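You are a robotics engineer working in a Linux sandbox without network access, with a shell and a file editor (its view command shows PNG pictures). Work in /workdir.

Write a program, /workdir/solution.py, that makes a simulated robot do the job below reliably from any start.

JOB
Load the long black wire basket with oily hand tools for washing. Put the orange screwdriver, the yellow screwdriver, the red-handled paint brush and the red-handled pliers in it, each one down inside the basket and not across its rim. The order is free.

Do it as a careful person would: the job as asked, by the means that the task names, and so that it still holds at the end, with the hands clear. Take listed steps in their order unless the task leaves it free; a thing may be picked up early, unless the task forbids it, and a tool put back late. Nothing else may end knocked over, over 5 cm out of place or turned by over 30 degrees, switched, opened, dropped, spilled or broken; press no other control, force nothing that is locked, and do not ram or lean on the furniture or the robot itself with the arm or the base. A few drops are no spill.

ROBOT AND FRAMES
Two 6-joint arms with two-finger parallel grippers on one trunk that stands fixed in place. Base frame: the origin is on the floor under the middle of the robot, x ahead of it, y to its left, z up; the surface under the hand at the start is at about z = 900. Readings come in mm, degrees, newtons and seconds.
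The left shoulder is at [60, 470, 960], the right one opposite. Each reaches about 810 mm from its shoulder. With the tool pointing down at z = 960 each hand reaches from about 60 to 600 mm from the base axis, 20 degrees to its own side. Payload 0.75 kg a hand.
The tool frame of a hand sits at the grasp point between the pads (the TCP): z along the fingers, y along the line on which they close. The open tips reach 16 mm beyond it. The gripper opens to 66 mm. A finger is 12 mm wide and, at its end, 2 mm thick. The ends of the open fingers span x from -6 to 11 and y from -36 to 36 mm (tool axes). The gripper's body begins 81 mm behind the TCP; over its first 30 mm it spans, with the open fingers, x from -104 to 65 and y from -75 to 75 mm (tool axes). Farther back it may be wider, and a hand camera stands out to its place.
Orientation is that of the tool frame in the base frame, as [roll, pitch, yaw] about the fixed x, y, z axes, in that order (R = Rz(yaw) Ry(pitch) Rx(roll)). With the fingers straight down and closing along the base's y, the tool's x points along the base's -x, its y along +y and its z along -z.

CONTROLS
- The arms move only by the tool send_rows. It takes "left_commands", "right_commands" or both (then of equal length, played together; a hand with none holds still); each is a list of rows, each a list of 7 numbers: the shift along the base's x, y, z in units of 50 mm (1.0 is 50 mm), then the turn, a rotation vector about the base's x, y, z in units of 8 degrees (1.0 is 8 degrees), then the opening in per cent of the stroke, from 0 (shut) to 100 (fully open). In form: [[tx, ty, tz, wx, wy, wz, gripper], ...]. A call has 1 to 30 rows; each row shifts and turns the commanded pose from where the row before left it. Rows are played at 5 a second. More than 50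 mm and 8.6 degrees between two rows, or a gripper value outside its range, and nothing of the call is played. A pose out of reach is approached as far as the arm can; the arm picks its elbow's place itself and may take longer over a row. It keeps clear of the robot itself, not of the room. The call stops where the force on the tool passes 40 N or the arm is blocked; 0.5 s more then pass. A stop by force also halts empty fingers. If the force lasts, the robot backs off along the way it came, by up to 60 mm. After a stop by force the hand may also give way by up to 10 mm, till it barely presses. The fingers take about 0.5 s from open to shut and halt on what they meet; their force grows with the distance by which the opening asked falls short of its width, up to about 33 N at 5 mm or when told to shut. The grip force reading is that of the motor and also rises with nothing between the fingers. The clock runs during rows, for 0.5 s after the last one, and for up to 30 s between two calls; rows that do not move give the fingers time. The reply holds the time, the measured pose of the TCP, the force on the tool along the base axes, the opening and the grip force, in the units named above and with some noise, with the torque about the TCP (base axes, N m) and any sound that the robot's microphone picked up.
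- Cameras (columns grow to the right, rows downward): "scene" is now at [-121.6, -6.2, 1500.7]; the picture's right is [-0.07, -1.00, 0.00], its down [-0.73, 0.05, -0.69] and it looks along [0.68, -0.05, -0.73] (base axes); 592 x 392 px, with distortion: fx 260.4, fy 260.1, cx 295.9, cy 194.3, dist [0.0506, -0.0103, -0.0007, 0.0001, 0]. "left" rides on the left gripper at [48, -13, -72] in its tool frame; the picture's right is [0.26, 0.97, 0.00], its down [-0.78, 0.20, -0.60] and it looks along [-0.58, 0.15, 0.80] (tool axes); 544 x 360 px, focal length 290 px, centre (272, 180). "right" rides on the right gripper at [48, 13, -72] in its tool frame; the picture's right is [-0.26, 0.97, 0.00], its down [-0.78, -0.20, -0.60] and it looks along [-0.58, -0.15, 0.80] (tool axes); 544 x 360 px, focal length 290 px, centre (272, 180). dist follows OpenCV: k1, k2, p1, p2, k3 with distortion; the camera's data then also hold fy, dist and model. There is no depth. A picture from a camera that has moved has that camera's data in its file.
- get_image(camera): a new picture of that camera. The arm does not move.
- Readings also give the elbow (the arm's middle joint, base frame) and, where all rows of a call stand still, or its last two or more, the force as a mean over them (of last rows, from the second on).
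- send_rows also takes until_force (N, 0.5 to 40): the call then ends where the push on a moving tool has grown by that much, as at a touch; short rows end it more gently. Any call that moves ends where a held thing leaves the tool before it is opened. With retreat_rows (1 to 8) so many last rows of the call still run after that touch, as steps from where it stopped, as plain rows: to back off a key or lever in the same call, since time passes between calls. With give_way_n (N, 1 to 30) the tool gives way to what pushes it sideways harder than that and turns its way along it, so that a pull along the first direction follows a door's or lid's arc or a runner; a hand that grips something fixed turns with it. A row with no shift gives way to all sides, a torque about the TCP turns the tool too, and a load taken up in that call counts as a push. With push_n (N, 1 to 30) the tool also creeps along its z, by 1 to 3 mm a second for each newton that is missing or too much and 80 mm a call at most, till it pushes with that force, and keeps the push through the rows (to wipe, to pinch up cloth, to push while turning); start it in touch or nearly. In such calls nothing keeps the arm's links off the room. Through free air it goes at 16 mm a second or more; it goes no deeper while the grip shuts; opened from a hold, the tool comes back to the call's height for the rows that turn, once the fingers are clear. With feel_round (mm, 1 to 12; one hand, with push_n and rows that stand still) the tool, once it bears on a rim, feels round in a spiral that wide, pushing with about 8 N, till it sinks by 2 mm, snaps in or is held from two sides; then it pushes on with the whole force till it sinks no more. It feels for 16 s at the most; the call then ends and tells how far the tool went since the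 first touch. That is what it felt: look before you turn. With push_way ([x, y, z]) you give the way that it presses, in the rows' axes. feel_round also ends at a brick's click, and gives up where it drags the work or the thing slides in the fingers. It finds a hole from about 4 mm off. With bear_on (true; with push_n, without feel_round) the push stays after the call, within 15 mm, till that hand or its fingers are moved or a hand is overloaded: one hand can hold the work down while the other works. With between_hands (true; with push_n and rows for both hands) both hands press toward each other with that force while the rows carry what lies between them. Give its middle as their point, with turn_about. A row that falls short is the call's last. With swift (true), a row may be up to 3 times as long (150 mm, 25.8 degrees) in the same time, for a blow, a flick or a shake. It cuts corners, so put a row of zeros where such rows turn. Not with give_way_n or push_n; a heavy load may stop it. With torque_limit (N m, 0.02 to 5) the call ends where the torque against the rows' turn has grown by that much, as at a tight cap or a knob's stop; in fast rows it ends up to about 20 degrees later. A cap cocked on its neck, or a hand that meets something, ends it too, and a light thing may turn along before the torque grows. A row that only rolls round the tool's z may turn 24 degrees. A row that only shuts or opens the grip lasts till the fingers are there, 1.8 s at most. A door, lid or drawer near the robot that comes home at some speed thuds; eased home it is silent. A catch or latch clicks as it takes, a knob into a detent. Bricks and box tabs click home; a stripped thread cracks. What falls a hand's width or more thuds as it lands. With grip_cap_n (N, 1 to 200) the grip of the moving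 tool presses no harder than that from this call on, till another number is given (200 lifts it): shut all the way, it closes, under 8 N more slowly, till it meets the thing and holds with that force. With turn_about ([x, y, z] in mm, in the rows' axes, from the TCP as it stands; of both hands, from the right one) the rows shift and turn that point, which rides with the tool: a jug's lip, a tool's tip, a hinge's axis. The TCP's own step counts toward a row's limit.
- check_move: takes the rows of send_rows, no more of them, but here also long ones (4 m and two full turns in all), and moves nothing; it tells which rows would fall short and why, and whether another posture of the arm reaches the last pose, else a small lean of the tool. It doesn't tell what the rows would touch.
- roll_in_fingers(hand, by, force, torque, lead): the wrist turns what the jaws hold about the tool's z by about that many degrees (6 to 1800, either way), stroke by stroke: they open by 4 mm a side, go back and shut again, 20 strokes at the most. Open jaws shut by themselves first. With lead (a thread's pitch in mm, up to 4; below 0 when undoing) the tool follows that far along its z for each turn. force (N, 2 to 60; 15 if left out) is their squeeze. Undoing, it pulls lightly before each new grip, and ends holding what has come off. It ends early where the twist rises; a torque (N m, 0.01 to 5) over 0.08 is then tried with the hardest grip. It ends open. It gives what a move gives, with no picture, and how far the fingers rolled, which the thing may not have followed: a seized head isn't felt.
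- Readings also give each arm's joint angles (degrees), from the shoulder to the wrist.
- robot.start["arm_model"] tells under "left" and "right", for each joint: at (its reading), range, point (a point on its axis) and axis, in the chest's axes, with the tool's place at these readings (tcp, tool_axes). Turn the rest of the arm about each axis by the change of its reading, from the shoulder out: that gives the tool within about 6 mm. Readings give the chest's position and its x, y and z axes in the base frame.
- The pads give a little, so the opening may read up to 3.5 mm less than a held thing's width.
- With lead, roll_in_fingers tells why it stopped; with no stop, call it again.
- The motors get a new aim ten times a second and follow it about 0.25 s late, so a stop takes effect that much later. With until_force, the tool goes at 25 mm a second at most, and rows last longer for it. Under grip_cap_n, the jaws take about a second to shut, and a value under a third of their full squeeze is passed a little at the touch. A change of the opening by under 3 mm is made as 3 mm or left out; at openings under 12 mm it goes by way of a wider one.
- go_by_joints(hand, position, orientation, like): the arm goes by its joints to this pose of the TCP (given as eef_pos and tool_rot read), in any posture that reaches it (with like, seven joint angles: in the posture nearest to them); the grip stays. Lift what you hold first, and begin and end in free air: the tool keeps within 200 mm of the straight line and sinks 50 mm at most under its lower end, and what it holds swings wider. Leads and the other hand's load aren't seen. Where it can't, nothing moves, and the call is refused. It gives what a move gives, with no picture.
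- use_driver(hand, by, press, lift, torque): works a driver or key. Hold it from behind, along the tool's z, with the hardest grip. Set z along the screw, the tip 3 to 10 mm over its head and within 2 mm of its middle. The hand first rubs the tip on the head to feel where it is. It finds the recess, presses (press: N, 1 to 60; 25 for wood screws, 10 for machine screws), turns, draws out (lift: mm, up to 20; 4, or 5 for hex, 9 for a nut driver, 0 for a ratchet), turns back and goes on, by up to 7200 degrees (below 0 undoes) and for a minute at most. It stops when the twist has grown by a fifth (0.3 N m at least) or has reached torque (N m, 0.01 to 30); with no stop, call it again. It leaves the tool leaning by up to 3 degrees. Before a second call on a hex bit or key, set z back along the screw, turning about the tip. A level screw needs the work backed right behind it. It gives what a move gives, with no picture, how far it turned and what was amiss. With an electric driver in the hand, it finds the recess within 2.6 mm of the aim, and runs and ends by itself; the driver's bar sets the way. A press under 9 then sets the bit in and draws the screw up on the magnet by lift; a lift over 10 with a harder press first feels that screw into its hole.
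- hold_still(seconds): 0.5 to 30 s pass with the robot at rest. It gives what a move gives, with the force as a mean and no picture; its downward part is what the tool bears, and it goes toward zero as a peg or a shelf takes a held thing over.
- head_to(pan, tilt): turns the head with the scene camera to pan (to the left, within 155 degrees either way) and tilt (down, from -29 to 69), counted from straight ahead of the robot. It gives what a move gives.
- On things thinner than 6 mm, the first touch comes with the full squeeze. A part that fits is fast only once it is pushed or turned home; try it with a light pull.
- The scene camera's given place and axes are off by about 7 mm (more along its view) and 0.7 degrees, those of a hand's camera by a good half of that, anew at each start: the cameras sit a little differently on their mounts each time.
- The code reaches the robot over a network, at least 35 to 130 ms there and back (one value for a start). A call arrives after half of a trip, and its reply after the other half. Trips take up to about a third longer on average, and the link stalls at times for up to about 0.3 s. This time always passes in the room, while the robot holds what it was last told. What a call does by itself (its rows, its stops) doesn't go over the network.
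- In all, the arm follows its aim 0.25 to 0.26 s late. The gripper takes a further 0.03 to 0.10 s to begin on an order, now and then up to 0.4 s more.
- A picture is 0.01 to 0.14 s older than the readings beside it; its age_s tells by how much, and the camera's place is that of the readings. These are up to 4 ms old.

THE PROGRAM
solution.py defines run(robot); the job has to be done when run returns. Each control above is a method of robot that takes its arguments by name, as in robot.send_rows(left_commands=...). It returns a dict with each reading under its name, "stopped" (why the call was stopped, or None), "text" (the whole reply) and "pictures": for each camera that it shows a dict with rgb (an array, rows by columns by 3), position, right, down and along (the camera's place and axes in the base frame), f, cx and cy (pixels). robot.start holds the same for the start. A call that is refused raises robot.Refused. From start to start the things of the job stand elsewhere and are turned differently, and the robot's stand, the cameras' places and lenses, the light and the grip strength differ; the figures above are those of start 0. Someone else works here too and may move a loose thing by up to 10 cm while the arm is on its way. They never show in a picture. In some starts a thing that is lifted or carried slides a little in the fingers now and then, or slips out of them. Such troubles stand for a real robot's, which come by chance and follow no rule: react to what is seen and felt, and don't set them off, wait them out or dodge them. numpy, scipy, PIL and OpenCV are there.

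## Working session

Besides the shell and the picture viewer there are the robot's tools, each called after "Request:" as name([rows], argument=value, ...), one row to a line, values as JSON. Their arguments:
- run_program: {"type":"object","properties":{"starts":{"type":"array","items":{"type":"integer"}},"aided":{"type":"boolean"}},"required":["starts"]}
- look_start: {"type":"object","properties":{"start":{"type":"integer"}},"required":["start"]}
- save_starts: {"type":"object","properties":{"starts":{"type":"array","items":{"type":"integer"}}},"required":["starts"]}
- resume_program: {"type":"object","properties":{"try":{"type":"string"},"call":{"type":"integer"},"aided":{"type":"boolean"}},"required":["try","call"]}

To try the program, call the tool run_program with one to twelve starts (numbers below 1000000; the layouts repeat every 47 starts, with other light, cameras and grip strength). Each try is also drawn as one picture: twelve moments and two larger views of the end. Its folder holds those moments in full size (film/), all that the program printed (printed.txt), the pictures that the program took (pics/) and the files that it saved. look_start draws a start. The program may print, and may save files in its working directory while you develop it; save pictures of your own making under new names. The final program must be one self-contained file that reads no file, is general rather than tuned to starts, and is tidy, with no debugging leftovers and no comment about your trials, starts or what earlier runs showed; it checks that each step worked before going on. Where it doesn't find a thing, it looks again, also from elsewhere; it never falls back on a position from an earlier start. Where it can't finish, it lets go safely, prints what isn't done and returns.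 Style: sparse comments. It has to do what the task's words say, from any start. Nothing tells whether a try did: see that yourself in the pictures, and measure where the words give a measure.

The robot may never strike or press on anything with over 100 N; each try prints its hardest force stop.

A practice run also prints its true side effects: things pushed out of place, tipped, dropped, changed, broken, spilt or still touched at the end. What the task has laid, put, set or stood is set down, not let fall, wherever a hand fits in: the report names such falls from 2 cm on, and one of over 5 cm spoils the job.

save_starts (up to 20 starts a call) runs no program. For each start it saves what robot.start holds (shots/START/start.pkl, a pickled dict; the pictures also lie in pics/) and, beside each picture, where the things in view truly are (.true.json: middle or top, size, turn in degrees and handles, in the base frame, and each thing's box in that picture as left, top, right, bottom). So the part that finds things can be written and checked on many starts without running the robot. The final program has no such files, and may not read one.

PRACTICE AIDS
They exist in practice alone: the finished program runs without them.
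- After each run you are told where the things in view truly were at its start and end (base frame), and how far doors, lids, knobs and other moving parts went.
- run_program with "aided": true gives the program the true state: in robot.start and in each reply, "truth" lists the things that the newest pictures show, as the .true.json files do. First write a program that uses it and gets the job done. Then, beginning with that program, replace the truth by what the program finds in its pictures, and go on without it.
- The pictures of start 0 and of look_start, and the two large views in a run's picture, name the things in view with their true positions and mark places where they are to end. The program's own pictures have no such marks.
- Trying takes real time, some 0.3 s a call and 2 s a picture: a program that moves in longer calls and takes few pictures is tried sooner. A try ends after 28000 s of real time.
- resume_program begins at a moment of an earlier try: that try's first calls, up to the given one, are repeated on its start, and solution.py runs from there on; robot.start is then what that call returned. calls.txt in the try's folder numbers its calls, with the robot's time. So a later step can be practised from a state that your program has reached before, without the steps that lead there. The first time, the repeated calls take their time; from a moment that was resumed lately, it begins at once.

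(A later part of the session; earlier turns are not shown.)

```bash
cd /workdir && cat src/40_tools.py src/50_basket.py
```

```text
# ---------------------------------------------------------------- the tools


def symmetric(*profile):
    half = np.array(profile, float)
    return np.vstack([half, half[::-1] * [1, -1]])


def bent_rod(*profile):
    rod = np.array(profile, float)
    tangent = np.gradient(rod[:, :2], axis=0)
    side = tangent[:, ::-1] * [-1, 1] / np.linalg.norm(tangent, axis=1, keepdims=True) * rod[:, 2:]
    return np.vstack([rod[:, :2] + side, (rod[:, :2] - side)[::-1]])


def outline(polygons, spacing):
    """Evenly spaced points round the polygons, with their outward normals."""
    points, normals = [], []
    for polygon in polygons:
        loop = np.vstack([polygon, polygon[:1]])
        way = np.r_[0, np.cumsum(np.linalg.norm(np.diff(loop, axis=0), axis=1))]
        at = lambda s: np.stack([np.interp(s % way[-1], way, loop[:, i]) for i in range(2)], -1)
        s = np.arange(0, way[-1], spacing)
        tangent = at(s + 1.5) - at(s - 1.5)
        sense = np.sign(cv2.contourArea(polygon.astype(np.float32), True))
        points.append(at(s))
        normals.append(sense * tangent[:, ::-1] * [1, -1] / np.linalg.norm(tangent, axis=1, keepdims=True))
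    return tuple(np.pad(np.vstack(a), ((0, 0), (0, 1))) for a in (points, normals))


@dataclass(eq=False)
class Tool:
    """Shape of a tool, with x along it toward its working end and the origin at its neck or pivot."""
    name: str
    hues: tuple
    saturation: float
    handle: list
    blade: np.ndarray
    height: float  # of its axis over the bench
    roundness: float
    grips: list  # best first: x, y, direction and width of the part to take, and whether the tool can be carried by it
    lean: float  # the most that the fingers may lean across the handle and still hold it firmly
    balance: float  # x of its centre of mass
    roll: float = 4.  # how far it may roll between the fingers
    doubt: float = .08  # how much better a new pose in the hand has to fit than the old one
    slack: float = 21.  # how much wider than the handle the fingers open to take it

    def __post_init__(self):
        self.edge, self.normals = outline(self.handle, 3.)
        (handle, normals), (blade, _) = outline(self.handle, 12.), outline([self.blade], 12.)
        self.balls = np.vstack([handle - .9 * self.roundness * normals, blade])
        self.radii = np.r_[np.full(len(handle), self.roundness), np.full(len(blade), 1.)]
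        self.area = sum(cv2.contourArea(p.astype(np.float32)) for p in self.handle)
        self.shells = [(outline([polygon], 12.)[0][:, None] + STAR * size).reshape(-1, 3)
                       for polygon, size in [(p, [3, 3, self.height]) for p in self.handle] + [(self.blade, 7)]]

    def forms(self, grip):
        """The shapes it can take about the part to be gripped: a second handle may swing toward that one."""
        if len(self.handle) == 1:
            return [self]
        side = 1 if grip[1] < 0 else -1
        loose, still = self.handle[::side]
        return [replace(self, handle=[still, loose @ rot_z(side * angle)[:2, :2].T]) for angle in (0, 5, 10, 16, 22)]


PLIERS_GRIP = bent_rod((-36, 19.5, 5.5), (-50, 27, 6), (-65, 34, 6.3), (-80, 38.6, 6.5), (-100, 41.5, 6.5), (-120, 43.7, 6.3), (-138, 45.7, 5.5), (-146, 46.5, 2))
ORANGE = Tool('orange screwdriver', (16, 36), .85,
              [symmetric((-98, 7), (-92, 13), (-84, 15.5), (-30, 15.5), (0, 10.7), (12, 13.5), (26, 14), (34, 11), (36, 5))],
              symmetric((40, 3.5), (158, 3.3)), height=17, roundness=15.5, grips=[(-2, 0, 0, 28, True)], lean=30, balance=0)
YELLOW = Tool('yellow screwdriver', (49, 67), .65,
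              [symmetric((-68, 6), (-65, 10.3), (-5, 10.5), (0, 8), (4, 10.5), (14, 10.5), (18, 6))],
              symmetric((24, 2.5), (139, 2.3)), height=12, roundness=10, grips=[(0, 0, 0, 20, True)], lean=15, balance=5, doubt=.3)
BRUSH = Tool('paint brush', (-9, 9), .72,
             [symmetric((-75, 2), (-72, 8.5), (-65, 13.5), (-55, 15.3), (-40, 15.3), (-20, 12.2), (-2, 9.3), (7, 10), (20, 14.7), (35, 20.8), (45, 22.7), (51, 23))],
             symmetric((56, 24.5), (145, 25)), height=9, roundness=4, grips=[(5, 0, 0, 23, True)], lean=5, balance=35)
BRUSH.edge[BRUSH.edge[:, 0] > 50.5, 2] = 7  # the ferrule's border shows on the top face
PLIERS = Tool('pliers', (-9, 9), .65, [PLIERS_GRIP, PLIERS_GRIP * [1, -1]],
              symmetric((-33, 24), (-6, 9.5), (8, 10), (72, 2)), height=7, roundness=6.5,
              grips=[(-44, -24, 29, 13, True), (-66, 35, -22, 13, True), (-44, 24, -29, 13, True), (2, 0, 0, 20, False)],
              lean=8, balance=-30, roll=16, slack=19)
TOOLS = ORANGE, BRUSH, YELLOW, PLIERS


@dataclass
class Sighting:
    point: np.ndarray
    axes: np.ndarray
    seen: float = 0.  # share of the handle's outline that is in view
    match: float = 0.  # how well that part of it follows a colour edge
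    strain: float = 0.
    fill: float = 0.
    score: float = 0.
    level: float = BENCH  # of what it lies on
    upright: bool = False

    @property
    def yaw(self):
        return wrap(bearing(self.axes[:, 1]) - 90)

    @property
    def clear(self):
        return self.match > .45 and self.seen > .15

    @property
    def plain(self):
        return self.match > .6 and self.seen > .7 and self.fill > .3

    def points(self, tool):
        return self.point + tool.balls @ self.axes.T

    def middle(self, tool):
        return self.point + self.axes @ tool.edge.mean(0)


def best_of(finds):
    return max(filter(None, finds), key=lambda find: find.score, default=None)


def stencil(tool, yaw, cell):
    """Masks of the handle and of a band round it, as seen from above."""
    polygons = [np.pad(p, ((0, 0), (0, 1))) @ rot_z(yaw).T for p in tool.handle]
    low = np.vstack(polygons).min(0)[:2] - 14
    size = np.ceil((np.vstack(polygons).max(0)[:2] + 14 - low) / cell).astype(int)
    inside = np.zeros(size[::-1] * 4, np.float32)
    cv2.fillPoly(inside, [np.rint((p[:, :2] - low) / cell * 4).astype(np.int32) for p in polygons], 1)
    gap = cv2.distanceTransform((1 - inside).astype(np.uint8), cv2.DIST_L2, 3) * cell / 4
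    band = ((gap > 3) & (gap < 13)).astype(np.float32)
    return [cv2.resize(a, tuple(size), interpolation=cv2.INTER_AREA) for a in (inside, band)], low + cell / 2


def candidates(view, tool, paint, low, high, yaws, level, cell=3.):
    xs, ys = (np.arange(low[i] - 150, high[i] + 150, cell) for i in range(2))
    grid = np.stack([*np.meshgrid(xs, ys), np.full((len(ys), len(xs)), level + tool.height)], -1)
    colour, free = view.sample(paint, grid), view.sample(view.free, grid)
    found = []
    for yaw in yaws:
        (inside, band), corner = stencil(tool, yaw, cell)
        table = cv2.matchTemplate(colour, 1.35 * inside - band, cv2.TM_CCORR) - .35 * cv2.matchTemplate(free, inside, cv2.TM_CCORR)
        x, y = xs[:table.shape[1]] - corner[0], ys[:table.shape[0]] - corner[1]
        table[:, (x < low[0]) | (x > high[0])] = table[(y < low[1]) | (y > high[1])] = -1e9
        j, i = np.unravel_index(table.argmax(), table.shape)
        found.append((table[j, i] / inside.sum(), x[i], y[j], yaw))
    best = []
    for score, x, y, yaw in sorted(found, reverse=True):
        if score > .06 and all(abs(wrap(yaw - b[2])) > 40 for b in best):
            best.append((score, np.array([x, y, level + tool.height]), yaw))
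    return best[:4]


def moved(pose, pivot, change):
    """The pose after a shift and a turn in the pivot's axes."""
    T = pivot[1] @ rotation(change[3:]) @ pivot[1].T
    return pivot[0] + pivot[1] @ change[:3] + T @ (pose[0] - pivot[0]), T @ pose[1]


def silhouette(view, tool, pose):
    X, n = pose[0] + tool.edge @ pose[1].T, tool.normals @ pose[1].T
    sight = (X - view.place) / np.linalg.norm(X - view.place, axis=1, keepdims=True)
    rim = n - sight * (n * sight).sum(1, keepdims=True)
    rim /= np.linalg.norm(rim, axis=1, keepdims=True)
    return X + tool.roundness * (rim - n), rim


def contrast(view, paint, points, across):
    """Fall of the colour across each of the points, and whether both sides are in view."""
    uv = view.project(np.array([points - across, points + across]))
    seen = lookup(view.free, uv).min(0) > .99
    return -np.diff(lookup(paint, uv), axis=0)[0] * seen, seen


def fit_outline(view, tool, paint, pose, pivot, spread, start=np.zeros(6)):
    """Pulls the handle's outline onto the colour edge, by shifts and turns in the pivot's axes."""
    rim = lambda change: silhouette(view, tool, moved(pose, pivot, change))
    state, weight = np.array(start, float), np.array(spread, float) ** -2
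    pixel = length(pose[0] - view.place) / view.f
    for reach in (7, 5, 4, 3, 2, 1.5):
        X, n = rim(state)
        d = np.linspace(-1, 1, 25) * max(reach, 1.5 * pixel)
        gap = max(1.2 * pixel, .8)
        step, _ = contrast(view, paint, X[:, None] + d[:, None] * n[:, None], gap * n[:, None])
        peak = np.maximum(step - .7 * step.max(1, keepdims=True), 0) * np.exp(-(d / d[-1]) ** 2)
        miss = (peak * d).sum(1) / (peak.sum(1) + 1e-6)
        J = np.stack([((rim(state + e * .1)[0] - X) * n).sum(1) * 10 for e in np.eye(6)], 1)
        w = ramp(step.max(1), .15, .5) / (1 + (miss / (.5 * d[-1])) ** 2) / (2 * gap) ** 2
        state += np.linalg.solve(J.T * w @ J + np.diag(weight), J.T @ (w * miss) - weight * state)

    X, n = rim(state)
    step, seen = contrast(view, paint, X, max(3., 1.3 * pixel) * n)
    return Sighting(*moved(pose, pivot, state), seen.mean(), step.sum() / max(seen.sum(), 1), weight @ state ** 2)


def blade_evidence(view, tool, sighting):
    """Contrast along the bare part, which tells the tool's two ends apart."""
    points, normals = outline([tool.blade], 3.)
    quarters = [(side * normals[:, 1] > .7) & (half * (points[:, 0] - points[:, 0].mean()) > 0) for side in (-1, 1) for half in (-1, 1)]
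    gap = max(2., length(sighting.point - view.place) / view.f)
    best = -1
    for yaw, aside in itertools.product(np.arange(-6, 6.1), (-2, 0, 2)):
        X = sighting.point + (points + [0, aside, 0] + np.array([-gap, gap])[:, None, None] * normals) @ (sighting.axes @ rot_z(yaw)).T
        seen = view.sample(view.free, X).min(0) > .99
        step = np.clip(np.diff(view.sample(view.light, X), axis=0)[0], -.25, .25) * seen
        best = max(best, (sum(abs(step[q].sum()) for q in quarters) / .25 - .4 * seen.sum()) / max(seen.sum(), 20))
    return best


def likelihood(view, tool, s):
    return s.seen ** .5 * (s.match - .25) + .5 * blade_evidence(view, tool, s) - .005 * s.strain


def find_tool(view, tool, low, high, yaws=range(0, 360, 6), level=BENCH, guess=None):
    """The best sighting of the tool lying level with its origin between two corners, or None."""
    paint = view.paint(tool, np.r_[(low + high) / 2, level])
    rise, slope = (4., 3.) if view.hand else (1., .3)
    leads = candidates(view, tool, paint, low, high, yaws, level)
    if guess and leads:
        leads.append((leads[0][0], guess.point, guess.yaw))
    found = []
    for fill, point, yaw in leads:
        s = fit_outline(view, tool, paint, (point, rot_z(yaw)), (point, np.eye(3)), (30, 30, rise, slope, slope, 20))
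        s.fill, s.level = fill, level
        s.score = fill + likelihood(view, tool, s)
        found.append(s)
    return best_of(found)


def find_standing(view, tool, near):
    """The best sighting of a round tool that stands on its butt near a point."""
    point, axes = np.r_[near[:2], BENCH - tool.edge[:, 0].min()], rot_z(bearing(near - view.place)) @ rot_y(-90)
    paint = view.paint(tool, point)
    points = point + np.array(list(itertools.product(range(-140, 141, 5), range(-140, 141, 5), [0])))
    X, n = silhouette(view, tool, (point, axes))
    step, seen = contrast(view, paint, X - point + points[:, None], 5 * n)
    point = points[(step - .25 * seen).sum(1).argmax()]
    s = fit_outline(view, tool, paint, (point, axes), (point, np.eye(3)), (20, 20, 4, 2, 2, 1))
    s.score, s.upright = likelihood(view, tool, s), True
    return s


def find_in_hand(view, tool, pose, way):
    """The best sighting of the held tool, which may have slid, swung or rolled from that pose; way is that of the gripped part."""
    tcp, R = view.hand
    paint = view.paint(tool, tcp)
    along = pose[1] @ rot_z(way)[:, 0]
    across = np.cross(along, R[:, 1])
    across /= length(across)
    pivot = tcp, np.array([along, np.cross(across, along), across]).T
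    spread = np.array([10, 2, 4, tool.roll, 16, 3])
    merit = lambda seen, match, strain: seen ** .5 * (match - .3) - .006 * strain

    slides = np.array(list(itertools.product(range(-30, 31, 6), [0], (-5, 0, 5))))
    starts = []
    for roll, swing in itertools.product(np.arange(-2.5, 2.6, .5) * tool.roll if tool.roll > 8 else [0], range(-60, 61, 6)):
        changes = np.c_[slides, np.tile([roll, swing, 0], (len(slides), 1))]
        X, n = silhouette(view, tool, moved(pose, pivot, np.array([0, 0, 0, roll, swing, 0])))
        step, seen = contrast(view, paint, X + (slides @ pivot[1].T)[:, None], 4.5 * n)
        merits = merit(seen.mean(1), step.sum(1) / np.maximum(seen.sum(1), 1), ((changes / spread) ** 2).sum(1))
        starts.append((merits.max(), changes[merits.argmax()]))
    starts.sort(key=lambda start: -start[0])
    found = [fit_outline(view, tool, paint, pose, pivot, spread, change) for _, change in starts[:6]]
    stayed = fit_outline(view, tool, paint, pose, pivot, spread / 3)
    for s in found + [stayed]:
        s.score = merit(s.seen, s.match, s.strain) + tool.doubt * (s is stayed and s.match > .35) * ramp(s.strain, 8, 3)
    return best_of(found + [stayed])

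# ---------------------------------------------------------------- the basket

HALF_WIDTH, HALF_LENGTH, RIM, FLOOR = 48.5, 183., 1033., 902.  # to the middle of its wires


@dataclass
class Basket:
    centre: np.ndarray
    yaw: float
    score: float = 0.

    @property
    def axes(self):
        return rot_z(self.yaw)

    def local(self, points):
        return (points - self.centre) @ self.axes

    def corners(self, margin=0., heights=(FLOOR, RIM)):
        box = itertools.product((-HALF_WIDTH - margin, HALF_WIDTH + margin), (-HALF_LENGTH - margin, HALF_LENGTH + margin), heights)
        return self.centre + np.array(list(box)) @ self.axes.T

    def wires(self):
        """Middle, direction, crosswise direction, half length and thickness of the long and then the short frame wires."""
        x, y, _ = self.axes.T
        return [(self.centre + side * out * across + z * UP, along, across, half, thickness)
                for along, across, half, out in ((y, x, HALF_LENGTH, HALF_WIDTH), (x, y, HALF_WIDTH, HALF_LENGTH))
                for z, thickness in ((RIM, 5.), (FLOOR, 3.5)) for side in (-1, 1)]

    def encloses(self, points, margin=0.):
        local = np.abs(self.local(points))
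        return (local[..., 0] < HALF_WIDTH + margin) & (local[..., 1] < HALF_LENGTH + margin)

    def grid(self, z, across, along, margin=0.):
        xs, ys = (np.linspace(-half - margin, half + margin, n) for half, n in ((HALF_WIDTH, across), (HALF_LENGTH, along)))
        return self.centre + np.array(list(itertools.product(xs, ys, [z]))) @ self.axes.T

    def clearance(self, points):
        """Least distance of the points from the box round the basket and from the hooks at its ends; below 0 inside."""
        boxes = np.array([[HALF_WIDTH + 3, HALF_LENGTH + 3, RIM + 4], [18, HALF_LENGTH + 36, RIM + 13]])
        beyond = np.abs(self.local(points))[:, None] - boxes
        return (np.linalg.norm(np.maximum(beyond, 0), axis=-1) + np.minimum(beyond.max(-1), 0)).min()


def find_basket(view, last=None):
    """Finds the dark box that the mesh makes in the scene picture; gives back the last find unless it has clearly moved."""
    W, L = HALF_WIDTH + 2, HALF_LENGTH + 2
    hull = np.array([[-W, -L, FLOOR], [-W, L, FLOOR], [-W, L, RIM], [W, L, RIM + 2], [W, -L, RIM + 2], [-W, -L, RIM], [-W, -L, FLOOR]])
    counts = (20, 8, 6, 16, 6, 8)
    points = np.vstack([a + np.linspace(.06, .94, n)[:, None] * (b - a) for a, b, n in zip(hull, hull[1:], counts)])
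    along = np.repeat(np.diff(hull, axis=0), counts, 0)

    def scan(xs, ys, yaws, gap):
        light = cv2.GaussianBlur(view.light, (0, 0), gap / 2)
        centres = np.stack(np.meshgrid(xs, ys, [0.]), -1).reshape(-1, 1, 3)
        best = None
        for yaw in yaws:
            X = centres + points @ rot_z(yaw).T
            uv = view.project(X)
            out = (view.project(X + .01 * along @ rot_z(yaw).T) - uv)[..., ::-1] * [1, -1]
            out *= gap / np.linalg.norm(out, axis=-1, keepdims=True)
            step = np.clip(lookup(light, uv + out) - lookup(light, uv - .7 * out), -.3, .45)
            score = (step * (lookup(view.free, uv + out) > .99)).mean(1) / .45
            if best is None or score.max() > best.score:
                best = Basket(centres[score.argmax(), 0], yaw, score.max())
        return best

    centre, span = (np.array([500, -40]), (220, 300)) if last is None else (last.centre, (130, 130))
    best = scan(*(centre[i] + np.arange(-span[i], span[i], 9.) for i in range(2)), np.arange(-30, 31, 3.), 3.)
    for step, gap in ((2.5, 2.), (1., 1.5)):
        near = np.arange(-5, 6) * step
        best = scan(best.centre[0] + near, best.centre[1] + near, best.yaw + near * .3, gap)
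    if last is not None:
        stayed = scan(last.centre[0] + 2 * near / 5, last.centre[1] + 2 * near / 5, [last.yaw], 1.5)
        if stayed.score > .75 * best.score or best.score < .25:
            return last
    return best


def likeness(view, detail, earlier, basket):
    """Correlation of the fine detail in two scene pictures along the basket's outline."""
    hull = np.zeros_like(detail)
    view.cover(hull, basket.corners(), 1)
    band = (cv2.dilate(hull, np.ones((7, 7))) - cv2.erode(hull, np.ones((11, 11)))) * cv2.erode(view.free, np.ones((5, 5)))
    a, b = detail * band, earlier * band
    return (a * b).sum() / (length(a) * length(b) + 1e-9)


def dark_lines(view, wire, reach, slope, keep):
    """Dark lines that run near a frame wire, each as its strength and two of its pixels."""
    middle, along, across, half, thickness = wire
    t = np.linspace(-half, half, 241)
    t = t[view.sample(view.free, middle + t[:, None] * along + np.linspace(-reach, reach, 9)[:, None, None] * across).max(0) > .5]
    if len(t) < 12:
        return []
    ends = middle + np.outer(t[[0, -1]], along)
    depth, s = (ends - view.place) @ view.axes[:, 2], np.linspace(0, 1, 100)
    t = t[0] + (t[-1] - t[0]) * s * depth[0] / (s * depth[0] + (1 - s) * depth[1])
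    points = middle + t[:, None] * along
    pixel = np.linalg.norm(points - view.place, axis=1) / view.f
    sight = view.place - middle - along * (along @ (view.place - middle))
    slant = length(sight) / max(abs(sight[2]), 1)
    d = np.arange(-reach - slope * half, reach + slope * half, .5)
    at = lambda image, offset: view.sample(image, points[:, None] + (d + slant * offset[:, None])[..., None] * across)
    outer, inner = thickness / 2 + 1.2 * pixel, np.maximum(thickness / 2 - 1.2 * pixel, 0)
    dip = sum(np.clip(at(view.light, side * outer) - at(view.light, side * inner), -.5, .5) for side in (-1, 1))
    dip *= (at(view.free, outer) > .99) & (at(view.free, -outer) > .99)

    pivot, slopes = np.median(t), np.arange(-slope, slope + 1e-6, 1.2 / (t[-1] - t[0]))
    columns = np.arange(len(d)) + np.rint(2 * np.outer(slopes, t - pivot)).astype(int)[..., None]
    lines = dip[np.arange(100)[:, None], columns.clip(0, len(d) - 1)]
    table = lines.mean(1) * length(np.diff(view.project(ends), axis=0)) * (np.abs(d) <= reach)
    found = []
    while len(found) < keep and table.max() > 6:
        i, j = np.unravel_index(table.argmax(), table.shape)
        total = np.cumsum(lines[i, :, j].clip(0))
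        span = t[np.searchsorted(total, total[-1] * np.array([.12, .88]))]
        found.append((table[i, j], view.project(middle + np.outer(span, along) + np.outer(d[j] + slopes[i] * (span - pivot), across))))
        table[:, np.abs(d - d[j]) < 2.5] = 0
    return found


def same_line(a, b):
    if a is None or b is None:
        return False
    normal = (a[1] - a[0])[::-1] * [1, -1]
    return abs((b - a[0]).mean(0) @ normal) < 6 * length(normal)


def fit_to_basket(view, basket, prior, spread, search):
    """Shift and turn about the TCP that put the frame wires on dark lines, and the strength of each wire's line."""
    def misfit(view, wire, uv):
        n = np.cross(wire[0] - view.place, wire[1]) @ view.axes
        return np.c_[uv - view.centre, np.full(2, view.f)] @ n / np.hypot(n[0], n[1])

    fix = prior.copy()
    for count, reach, slope, keep, noise in ((4, search, .22, 6, 2.5), (4, 8, .04, 3, 1.5), (8, 5, .03, 1, 1.2)):
        here, *nudged = (view.shifted(f[:3], f[3:], view.hand[0]) for f in fix + np.vstack([np.zeros(6), .1 * np.eye(6)]))
        choices = []
        for i, wire in enumerate(basket.wires()[:count]):
            lines = [(0., np.zeros((6, 6)), np.zeros(6), 0., None)]
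            for strength, uv in dark_lines(here, wire, reach * (1 if i < 4 else 4), slope, keep):
                r = misfit(here, wire, uv) / noise
                J = np.array([misfit(v, wire, uv) / noise - r for v in nudged]).T * 10
                lines.append((strength, J.T @ J, J.T @ r, r @ r, uv))
            choices.append(lines)
        mixes = np.array(list(itertools.product(*[range(len(c)) for c in choices])))
        strength, H, g, rest = (sum(np.array([line[k] for line in c])[mixes[:, i]] for i, c in enumerate(choices)) for k in range(4))
        for rim in (0, 1):
            twice = np.array([[same_line(a[4], b[4]) for b in choices[rim + 2]] for a in choices[rim]])
            strength[twice[mixes[:, rim], mixes[:, rim + 2]]] = -np.inf
        g = g + (fix - prior) / spread ** 2
        steps = -np.linalg.solve(H + np.diag(spread ** -2.), g[..., None])[..., 0]
        best = np.argmax(strength - 3 * (rest + (g * steps).sum(1)))
        fix = fix + steps[best]
    return fix, np.array([c[k][0] for c, k in zip(choices, mixes[best])])


def bench_grid(xs, ys):
    return np.stack(np.broadcast_arrays(xs[:, None], ys, BENCH), -1)


def bench_edge(view):
    """The x at which the bench's light top begins."""
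    xs = np.arange(150, 450, 3.)
    light = np.median(view.sample(view.light, bench_grid(xs, np.arange(-400, 401, 10.))), 1)
    return xs[2 + np.argmax(light[4:] - light[:-4])]


def litter(view):
    """Places on the bench where the scene picture shows some small thing."""
    light, kernel = cv2.GaussianBlur(view.light, (0, 0), .7), np.ones((7, 7))
    marks = np.maximum(cv2.morphologyEx(light, cv2.MORPH_BLACKHAT, kernel), .8 * cv2.morphologyEx(light, cv2.MORPH_TOPHAT, kernel))
    grid = bench_grid(np.arange(bench_edge(view) + 40, 850, 6.), np.arange(-750, 750, 6.))
    return grid[view.sample(cv2.dilate(marks * view.free, np.ones((2, 2))), grid) > .19]


class Clutter:
    """Space over the bench that no picture has shown to be empty."""
    LOW, HIGH, CELL = np.array([320, -860, 910]), np.array([900, 860, 1051]), 10

    def __init__(self):
        self.cells = np.stack(np.meshgrid(*[np.arange(a, b, self.CELL) for a, b in zip(self.LOW, self.HIGH)], indexing='ij'), -1)
        self.full = np.ones(self.cells.shape[:3], bool)

    def carve(self, view, known):
        """Clears what lies in front of plain bench, or of the known things."""
        edges = cv2.morphologyEx(cv2.GaussianBlur(view.light, (0, 0), .8), cv2.MORPH_GRADIENT, np.ones((3, 3)))
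        busy = np.max([ramp(edges, .1, .25), ramp(view.hsv[..., 1], .3, .45), ramp(view.hsv[..., 2], 45, 30)], 0).astype(np.float32)
        size = int(30 * view.f / (view.place[2] - BENCH) * .6) | 1
        for points in known:
            view.cover(busy, points, 0, size)
        plain = (cv2.blur(busy, (size, size)) < .45) * view.free
        self.full &= view.sample(plain, self.cells) < .5
        standing = np.logical_and.accumulate(self.full, 2) & self.full[..., :8].all(2, keepdims=True)
        overhang = distance_transform_edt(~standing, (self.CELL, self.CELL, 2 * self.CELL)) < 55
        self.room = distance_transform_edt(~(self.full & overhang & (self.cells[..., 2] > BENCH + 35)), self.CELL)

    def clearance(self, points):
        index = np.rint((points - self.LOW) / self.CELL).astype(int)
        inside = index.clip(0, np.array(self.full.shape) - 1)
        return np.hypot(self.room[tuple(inside.T)], np.linalg.norm(index - inside, axis=1) * self.CELL)
```

```bash
cd /workdir && cat src/60_plan.py; cat dev/devlib.py
```

```text
# ---------------------------------------------------------------- planning

RELEASE = 9.  # how much wider than the handle the fingers open to let it go


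@dataclass
class Hold:
    """A way to hold a tool: the hand's place and axes in the tool's frame."""
    hand: str
    tool: Tool
    grip: tuple
    place: np.ndarray
    axes: np.ndarray
    width: float
    effort: float
    firm: bool  # if not, it only serves to shift the tool on the bench

    def pose(self, sighting):
        axes = rot_z(sighting.yaw) @ rot_y(-90 * sighting.upright)
        return sighting.point + axes @ self.place, axes @ self.axes

    def above(self, sighting, height):
        """The hand's pose so much above the grip: drawn back along its fingers and, higher up, to where its camera sees more."""
        p, R = self.pose(sighting)
        way = R[:, 2] * height / min(R[2, 2], -.72) + R[:, 0] * [1, 1, 0] * 50 * ramp(height, 60, 165)
        return within_reach(self.hand, p + way, R, 598 if height < 20 else 590)

    def lifted(self, pose, height):
        """The pose raised as nearly straight up as the pads allow."""
        p, R = pose
        way = UP - R[:, 1] * R[2, 1]
        return within_reach(self.hand, p + way * height / way[2], R, 592)

    def load(self):
        return (self.tool.balls - self.place) @ self.axes

    def like(self, other):
        return self.hand == other.hand and length(self.place - other.place) < 11 and length(turn_between(self.axes, other.axes)) < 14


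@dataclass
class Drop:
    cost: float
    hover: tuple
    release: tuple


def holds(hand, tool):
    leans = [*np.linspace(-1, 1, 5) * tool.lean] + [lean for lean in (-28, -16, 16, 28) if abs(lean) > tool.lean + 4]
    for (rank, grip), flip, tilt, lean in itertools.product(enumerate(tool.grips), (0, 180), range(-33, 45, 11), leans):
        x, y, way, width, firm = grip
        axes = rot_z(way + flip) @ rot_x(lean) @ rot_y(-tilt) @ DOWN
        width *= 1 + .4 * abs(axes[2, 1])
        lowest = (hand_points(width + tool.slack) @ axes[2]).min()
        aim = np.array([x, y, 0]) - 2.5 * axes[:, 0]
        place = aim + axes[:, 2] * (-tool.height - lowest - aim[2]) / axes[2, 2]
        firm = firm and abs(lean) <= tool.lean and tilt < 40
        effort = (tilt / 9) ** 2 + 3 * max(0, tilt - 22) + (70 * (rank + abs(lean / tool.lean) ** 1.3) if firm else 320 + 2 * abs(lean) + 10 * rank)
        yield Hold(hand, tool, grip, place, axes, width, effort, firm)


def pick_cost(hold, sighting, basket, clutter):
    p, R = hold.pose(sighting)
    if R[2, 2] > -.45 or not reachable(hold.hand, p, R, 597):
        return np.inf
    if not all(reachable(hold.hand, *pose, 597) for pose in (hold.above(sighting, 45), hold.above(sighting, 165), hold.lifted((p, R), 120))):
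        return np.inf
    out_of_view = (sighting.middle(hold.tool) - hold.above(sighting, 165)[0]) @ R[:, 0]
    cost = hold.effort + max(0, stretch(hold.hand, p, R) - 560) ** 2 / 20 + 2 * np.clip(out_of_view, 0, 50)
    down, up = [hold.above(sighting, h) for h in (0, 30, 60, 90, 120)], [hold.lifted((p, R), h) for h in (60, 90, 120)]
    body, load = (np.vstack([p + points @ R.T for p, R in path]) for points, path in ((hand_points(hold.width + hold.tool.slack), down + up), (hold.load(), up)))
    crowding = ramp(clutter.clearance(np.vstack([body, load])), 45, 0) ** 2
    gap = basket.clearance(body)
    return cost + 100 * crowding.max() + 4 * crowding.sum() + max(0, 22 - gap) ** 2 / 2 + 40 * max(0, 8 - gap)


def facing_a_hand(tool, standing, basket, clutter):
    """A standing screwdriver is the same all round; its top side is taken to be the one that a hand gets at best."""
    square = [hold for hand in SIDE for hold in holds(hand, tool) if abs(hold.axes[2, 1]) < .05]
    ways = [replace(standing, axes=rot_z(yaw) @ rot_y(-90)) for yaw in range(0, 360, 15)]
    return min(ways, key=lambda way: min(pick_cost(hold, way, basket, clutter) for hold in square))


def ground(points, side, end, top=0.):
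    """Height of the basket under points given in its own frame, with margins to its walls."""
    x, y = np.abs(points[..., 0]), np.abs(points[..., 1])
    inside = (x < HALF_WIDTH - 2.5 - side) & (y < HALF_LENGTH - 2.5 - end)
    hook = (x < 28) & (y > HALF_LENGTH - 2.5 - end)
    return np.where(inside, FLOOR + 20, np.where(hook, RIM + 20, RIM + 10) + top)


def plan_drop(hold, basket):
    """The best way to bring the tool low into the basket with the hand clear of its rim, or None."""
    tool, hand = hold.tool, hold.hand
    body = hold.place + hand_points(hold.width + RELEASE) @ hold.axes.T
    slants = np.array([[0, SIDE[hand] * s, 1] for s in (0, .6, 1.2)])
    heights = np.arange(0, 121, 20.)
    found = []
    for heading, pitch, roll in itertools.product((90, -90), range(-40, 41, 10), range(-60, 61, 10)):
        A = rot_z(heading) @ rot_y(pitch) @ rot_x(roll)
        R = basket.axes @ A @ hold.axes
        balls = tool.balls @ A.T
        low, high = (balls - tool.radii[:, None]).min(0), (balls + tool.radii[:, None]).max(0)
        margin = HALF_WIDTH - 2.5 - (high[0] - low[0]) / 2
        if margin < 4 or R[2, 2] > -.45 or not reachable(hand, *within_reach(hand, basket.centre + RIM * UP, R)):
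            continue
        xs = np.unique(np.array([0, np.sign(R[0, 2]) * max(0, margin - 20)])) - (low[0] + high[0]) / 2
        ys = np.linspace(-HALF_LENGTH + 30 - low[1], HALF_LENGTH - 30 - high[1], 4)
        spots, ways = (np.array(a) for a in zip(*itertools.product([(x, y, 0) for x in xs for y in ys], slants)))
        path = spots[:, None, None] + (ways[:, None] * heights[:, None])[:, :, None]
        hand_at, tool_at = path + body @ A.T, path + balls
        under_tool = np.maximum(ground(tool_at, 0, 22), ground(tool_at, 0, 4, droop(balls - A @ hold.place, 16))) + tool.radii
        z = np.maximum((ground(hand_at, 4, 14) - hand_at[..., 2]).max((1, 2)), (under_tool - tool_at[..., 2]).max((1, 2)))
        rise = np.maximum(TRAVEL - z - min(low[2], (body @ A[2]).min()), 10)
        release = basket.centre + (spots + z[:, None] * UP + A @ hold.place) @ basket.axes.T
        hover = release + rise[:, None] * ways @ basket.axes.T
        strain = np.maximum(stretch(hand, release, R), stretch(hand, hover, R))
        by_wall = np.where(np.abs(spots[:, :1] + balls[:, 0]) > 27, balls[:, 2] + tool.radii, -999).max(1)
        foot = balls[:, 2].argmin()
        overrun = np.abs(spots[:, 1:2] + balls[foot, 1] + np.sign(A[1, 0]) * (tool.balls[:, 0] - tool.balls[foot, 0])).max(1) - HALF_LENGTH + 15
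        cost = (2 * np.maximum(overrun, 0) + z + tool.balance * A[2, 0] - FLOOR + .7 * (z + low[2] - FLOOR) + 2 * np.maximum(0, z + by_wall - RIM + 15)
                + .5 * max(0, 18 - margin) ** 2 + np.maximum(0, strain - 560) ** 2 / 25 + 20 * (1 + R[2, 2]) + 4 * np.abs(ways[:, 1]))
        found += [Drop(cost[i], (hover[i], R), (release[i], R)) for i in np.flatnonzero((strain < 588) & (z + low[2] < RIM - 25))]
    found.sort(key=lambda drop: drop.cost)
    return next((drop for drop in found if reachable(hand, *drop.hover) and reachable(hand, *drop.release)), None)


def plan_pick(tool, sighting, basket, clutter, failed=()):
    mistrust = lambda hold: sum(60 * hold.like(other) + 30 * (hold.grip == other.grip) for other in failed)
    options = [(pick_cost(hold, sighting, basket, clutter) + mistrust(hold), hold) for hand in SIDE for hold in holds(hand, tool)]
    options.sort(key=lambda option: option[0])
    best, chosen = np.inf, None
    for cost, hold in options[:24]:
        if cost + 100 < best:
            drop = hold.firm and plan_drop(hold, basket)
            total = cost + (min(drop.cost, 400) if drop else 400 if hold.firm else 150)
            if total < best:
                best, chosen = total, hold
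    return chosen


def plan_relay(hold, origin, basket, clutter, others, edge):
    """A free place on the bench for the held tool, from which it can be taken well into the basket."""
    tool, taken = hold.tool, KDTree(np.vstack([basket.corners(heights=[RIM]), *others]))

    def awkwardness(spot):
        points = spot.points(tool)
        local = basket.local(points)
        hidden = (local[:, 0] > 0) & (np.abs(local[:, 1]) < HALF_LENGTH + 90)
        gap = taken.query(points)[0].min()
        cramped = np.maximum(0, [30 - basket.clearance(points), 45 - gap, edge + 50 - points[:, 0].min()])
        return 150 * hidden.mean() + 12 * cramped.sum() + max(0, 90 - gap)

    def shifted(far, way, turn):
        return Sighting(origin.point + far * rot_z(way)[:, 0], rot_z(origin.yaw + turn))

    ranges, turns, shares = (range(0, 401, 50), range(0, 360, 30), [1]) if hold.firm else ((40, 75, 110), (-30, 0, 30), (.35, .7, 1))
    options = []
    for far, way, turn in itertools.product(ranges, range(0, 360, 20), turns):
        path = [shifted(far * share, way, turn * share) for share in shares]
        if (far or not way) and reachable(hold.hand, *hold.pose(path[-1])):
            options.append((.15 * far + sum(map(awkwardness, path)), path))
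    takers = [(taker, drop.cost) for hand in SIDE for taker in holds(hand, tool) if taker.effort < 7 and (drop := plan_drop(taker, basket))]
    best, chosen = np.inf, origin
    for cost, path in sorted(options, key=lambda option: option[0]):
        if takers and cost + min(drop for _, drop in takers) < best:
            cost += min(pick_cost(taker, path[-1], basket, clutter) + drop for taker, drop in takers)
            if cost < best:
                cost += .5 * max(pick_cost(hold, spot, basket, clutter) for spot in path)
                best, chosen = min((best, chosen), (cost, path[-1]), key=lambda option: option[0])
    return chosen


def plan_look(camera, points, basket):
    """Share of the points that the hand's camera can see at best, and the pose for it."""
    hand, view = camera.arm.hand, camera.first
    free = cv2.erode(view.free, np.ones((41, 41)), borderValue=0)
    middle = points.mean(0) * [1, 1, 0]
    heading = bearing(middle - shoulder(hand))
    spots = middle + np.array(list(itertools.product(range(-150, 31, 30), range(-240, 241, 40), TRAVEL + np.array([30, 70, 110]))))
    found = []
    for tilt, roll in itertools.product((0, 15, 30, 45), range(-150, 151, 20)):
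        R = rot_z(heading) @ rot_y(-tilt) @ DOWN @ rot_z(roll)
        places = spots[(stretch(hand, spots, R) < 580) & (spots[:, 2] + (hand_points(66) @ R[2]).min() > TRAVEL)]
        if len(places):
            rays = points - (places + R @ camera.place)[:, None]
            c = rays @ R @ camera.axes
            seen = lookup(free, c[..., :2] / np.maximum(c[..., 2:], 1) * view.f + view.centre)
            for z in (970, RIM):
                seen *= basket.encloses(points + rays * (np.maximum(z - points[:, 2], 0) / rays[..., 2])[..., None]) == basket.encloses(points)
            found += zip(seen.mean(1) - np.linalg.norm(rays, axis=2).mean(1) / 2000, places, itertools.repeat(R))
    found.sort(key=lambda option: -option[0])
    return next(((share, (p, R)) for share, p, R in found if reachable(hand, p, R)), (-1, None))



import re,pickle,time,traceback
np.set_printoptions(precision=1,suppress=True,linewidth=200)
LOG=[];TRUTH={};NOTES=open('notes.txt','w')
TNAME={'pliers':'ring pliers'}
def note(*a): print(*a,file=NOTES,flush=True)
class Spy:
    def __init__(s,robot): s.r=robot; s.start=robot.start; s.Refused=robot.Refused; s.n=0; s.t=0; s.take(robot.start)
    def take(s,r):
        s.t=r.get('t',s.t)
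        for t in r.get('truth',[]): TRUTH[t['name']]=dict(t,t=s.t)
    def __getattr__(s,name):
        def call(**k):
            r=getattr(s.r,name)(**k); s.n+=1; s.take(r); s.last=r
            if name=='get_image': s.pic=r['pictures'][k['camera']]
            if 'out of reach' in r['text']: note('   SHORT call',s.n,[l[:200] for l in r['text'].split('\n') if 'out of reach' in l])
            if r.get('stopped'): note('   STOP call',s.n,re.sub(r'the force on the tool passed its limit|; the comm.*|.the readings.*','',r['stopped']),[(r[h+'_eef_pos'],r[h+'_ft_force'],int(stretch(h,np.array(r[h+'_eef_pos']),Rotation.from_euler('xyz',r[h+'_tool_rot'],degrees=True).as_matrix()))) for h in SIDE if h+'_commands' in k])
            return r
        return call
def fmt(x):
    if isinstance(x,Sighting): return ('UP' if x.upright else '')+'S(%s %.0f seen %.2f m %.2f f %.2f st %.0f sc %.2f)'%(x.point.round(),x.yaw,x.seen,x.match,x.fill,x.strain,x.score)
    if isinstance(x,Hold):
        G=x.axes; return 'H(%s %s t%.0f l%.0f %s)'%(x.hand,x.tool.name[:3],-np.degrees(np.arcsin(G[2,0]/np.hypot(G[2,0],G[2,2]))),np.degrees(np.arcsin(G[2,1])),('+' if G[0,0]>0 else '-')+(' g%d'%x.tool.grips.index(x.grip) if len(x.tool.grips)>1 else '')+('' if x.firm else ' WEAK'))
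    if isinstance(x,Drop): return 'D(c%.0f %s->%s z%s)'%(x.cost,x.hover[0].round(),x.release[0].round(),(x.release[1][:,2]*10).round())
    if isinstance(x,Basket): return 'B(%s %.1f %.2f)'%(x.centre[:2].round(),x.yaw,x.score)
    if isinstance(x,(tuple,list)): return ' '.join(map(fmt,x))
    if isinstance(x,View): return ''
    return str(x)
def truth_of(tool):
    t=TRUTH.get(TNAME.get(tool.name,tool.name))
    return t and 'T(%s yaw %.0f tilt %.0f z %s)'%(t['centre'],t['yaw'],t['tilt'],t['foot_top_z'])
CUR={}
def trace(owner,name,extra=None):
    f=getattr(owner,name) if owner else globals()[name]
    def g(*a,**k):
        for x in a:
            if isinstance(x,Hold): CUR['hold']=x
        r=f(*a,**k); note('%3d %4.0fs'%(SPY.n,SPY.t),name,fmt(r) if r is not None else '-',extra(*a) if extra else ''); return r
    setattr(owner,name,g) if owner else globals().__setitem__(name,g)
_look=HandCamera.look
def _looklog(self,*a,**k):
    v=_look(self,*a,**k); A=self.arm
    LOG.append(dict(kind='hand',n=SPY.n,hand=A.hand,pose=A.pose,opening=A.opening,pic=SPY.pic,truth=dict(TRUTH),shift=self.SHIFTS[self.votes.argmax()],load=A.load.copy(),
                    hold=CUR.get('hold') and (CUR['hold'].tool.name,CUR['hold'].place,CUR['hold'].axes),basket=CUR.get('job') and (CUR['job'].basket.centre,CUR['job'].basket.yaw),by=traceback.extract_stack()[-2].name))
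    return v
HandCamera.look=_looklog
_survey=Job.survey
def _surveylog(self,*a,**k):
    CUR['job']=self; b=self.basket; v=_survey(self,*a,**k)
    if b is not self.basket: note('%3d BASKET'%SPY.n,fmt(self.basket),TRUTH.get('mesh basket',{}).get('top'))
    LOG.append(dict(kind='scene',n=SPY.n,pic=SPY.pic,truth=dict(TRUTH),free=v.free>.5)); return v
Job.survey=_surveylog
arm_state=lambda A:'p%s op %.1f g%.0f F%s'%(A.p.round(),A.opening,SPY.last[A.hand+'_grip_force'],SPY.last[A.hand+'_ft_force'])
trace(None,'plan_pick',lambda t,s,*a:fmt(s)); trace(Job,'sight'); trace(Arm,'touch_down',lambda A,p,*a:arm_state(A)+' exp %.0f'%a[1])
trace(Job,'grasp',lambda j,h,*a:arm_state(j.arms[h.hand])); trace(None,'fit_to_basket'); trace(None,'plan_relay'); trace(Job,'on_rim'); trace(Job,'search')
trace(Job,'inspect',lambda j,*a:fmt(j.basket)+' offset %s contents %s'%(j.offset,[int(x) for x in j.contents.values()])); trace(Job,'locate',lambda j,t:t.name+' '+str(truth_of(t))); trace(Job,'check_hold',lambda j,h:'m %.2f op %.1f '%(CUR['best'].match,j.arms[h.hand].opening)+'p%s '%j.arms[h.hand].p.round()+str(truth_of(h.tool)))
trace(Job,'put_in',lambda j,h,*a:fmt(CUR.get('drop'))+' '+str(truth_of(h.tool)))
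_bo=best_of
def best_of(f): CUR['best']=_bo(f); return CUR['best']
_pd=plan_drop
def plan_drop(*a,**k): CUR['drop']=_pd(*a,**k); return CUR['drop']
_print=print
def print(*a,**k):
    _print(*a,**k)
    if not k: note('  PRINT',*a)
_run=run
def run(robot):
    global SPY
    SPY=Spy(robot)
    try: _run(SPY)
    finally: pickle.dump(LOG,open('log.pkl','wb'))
```

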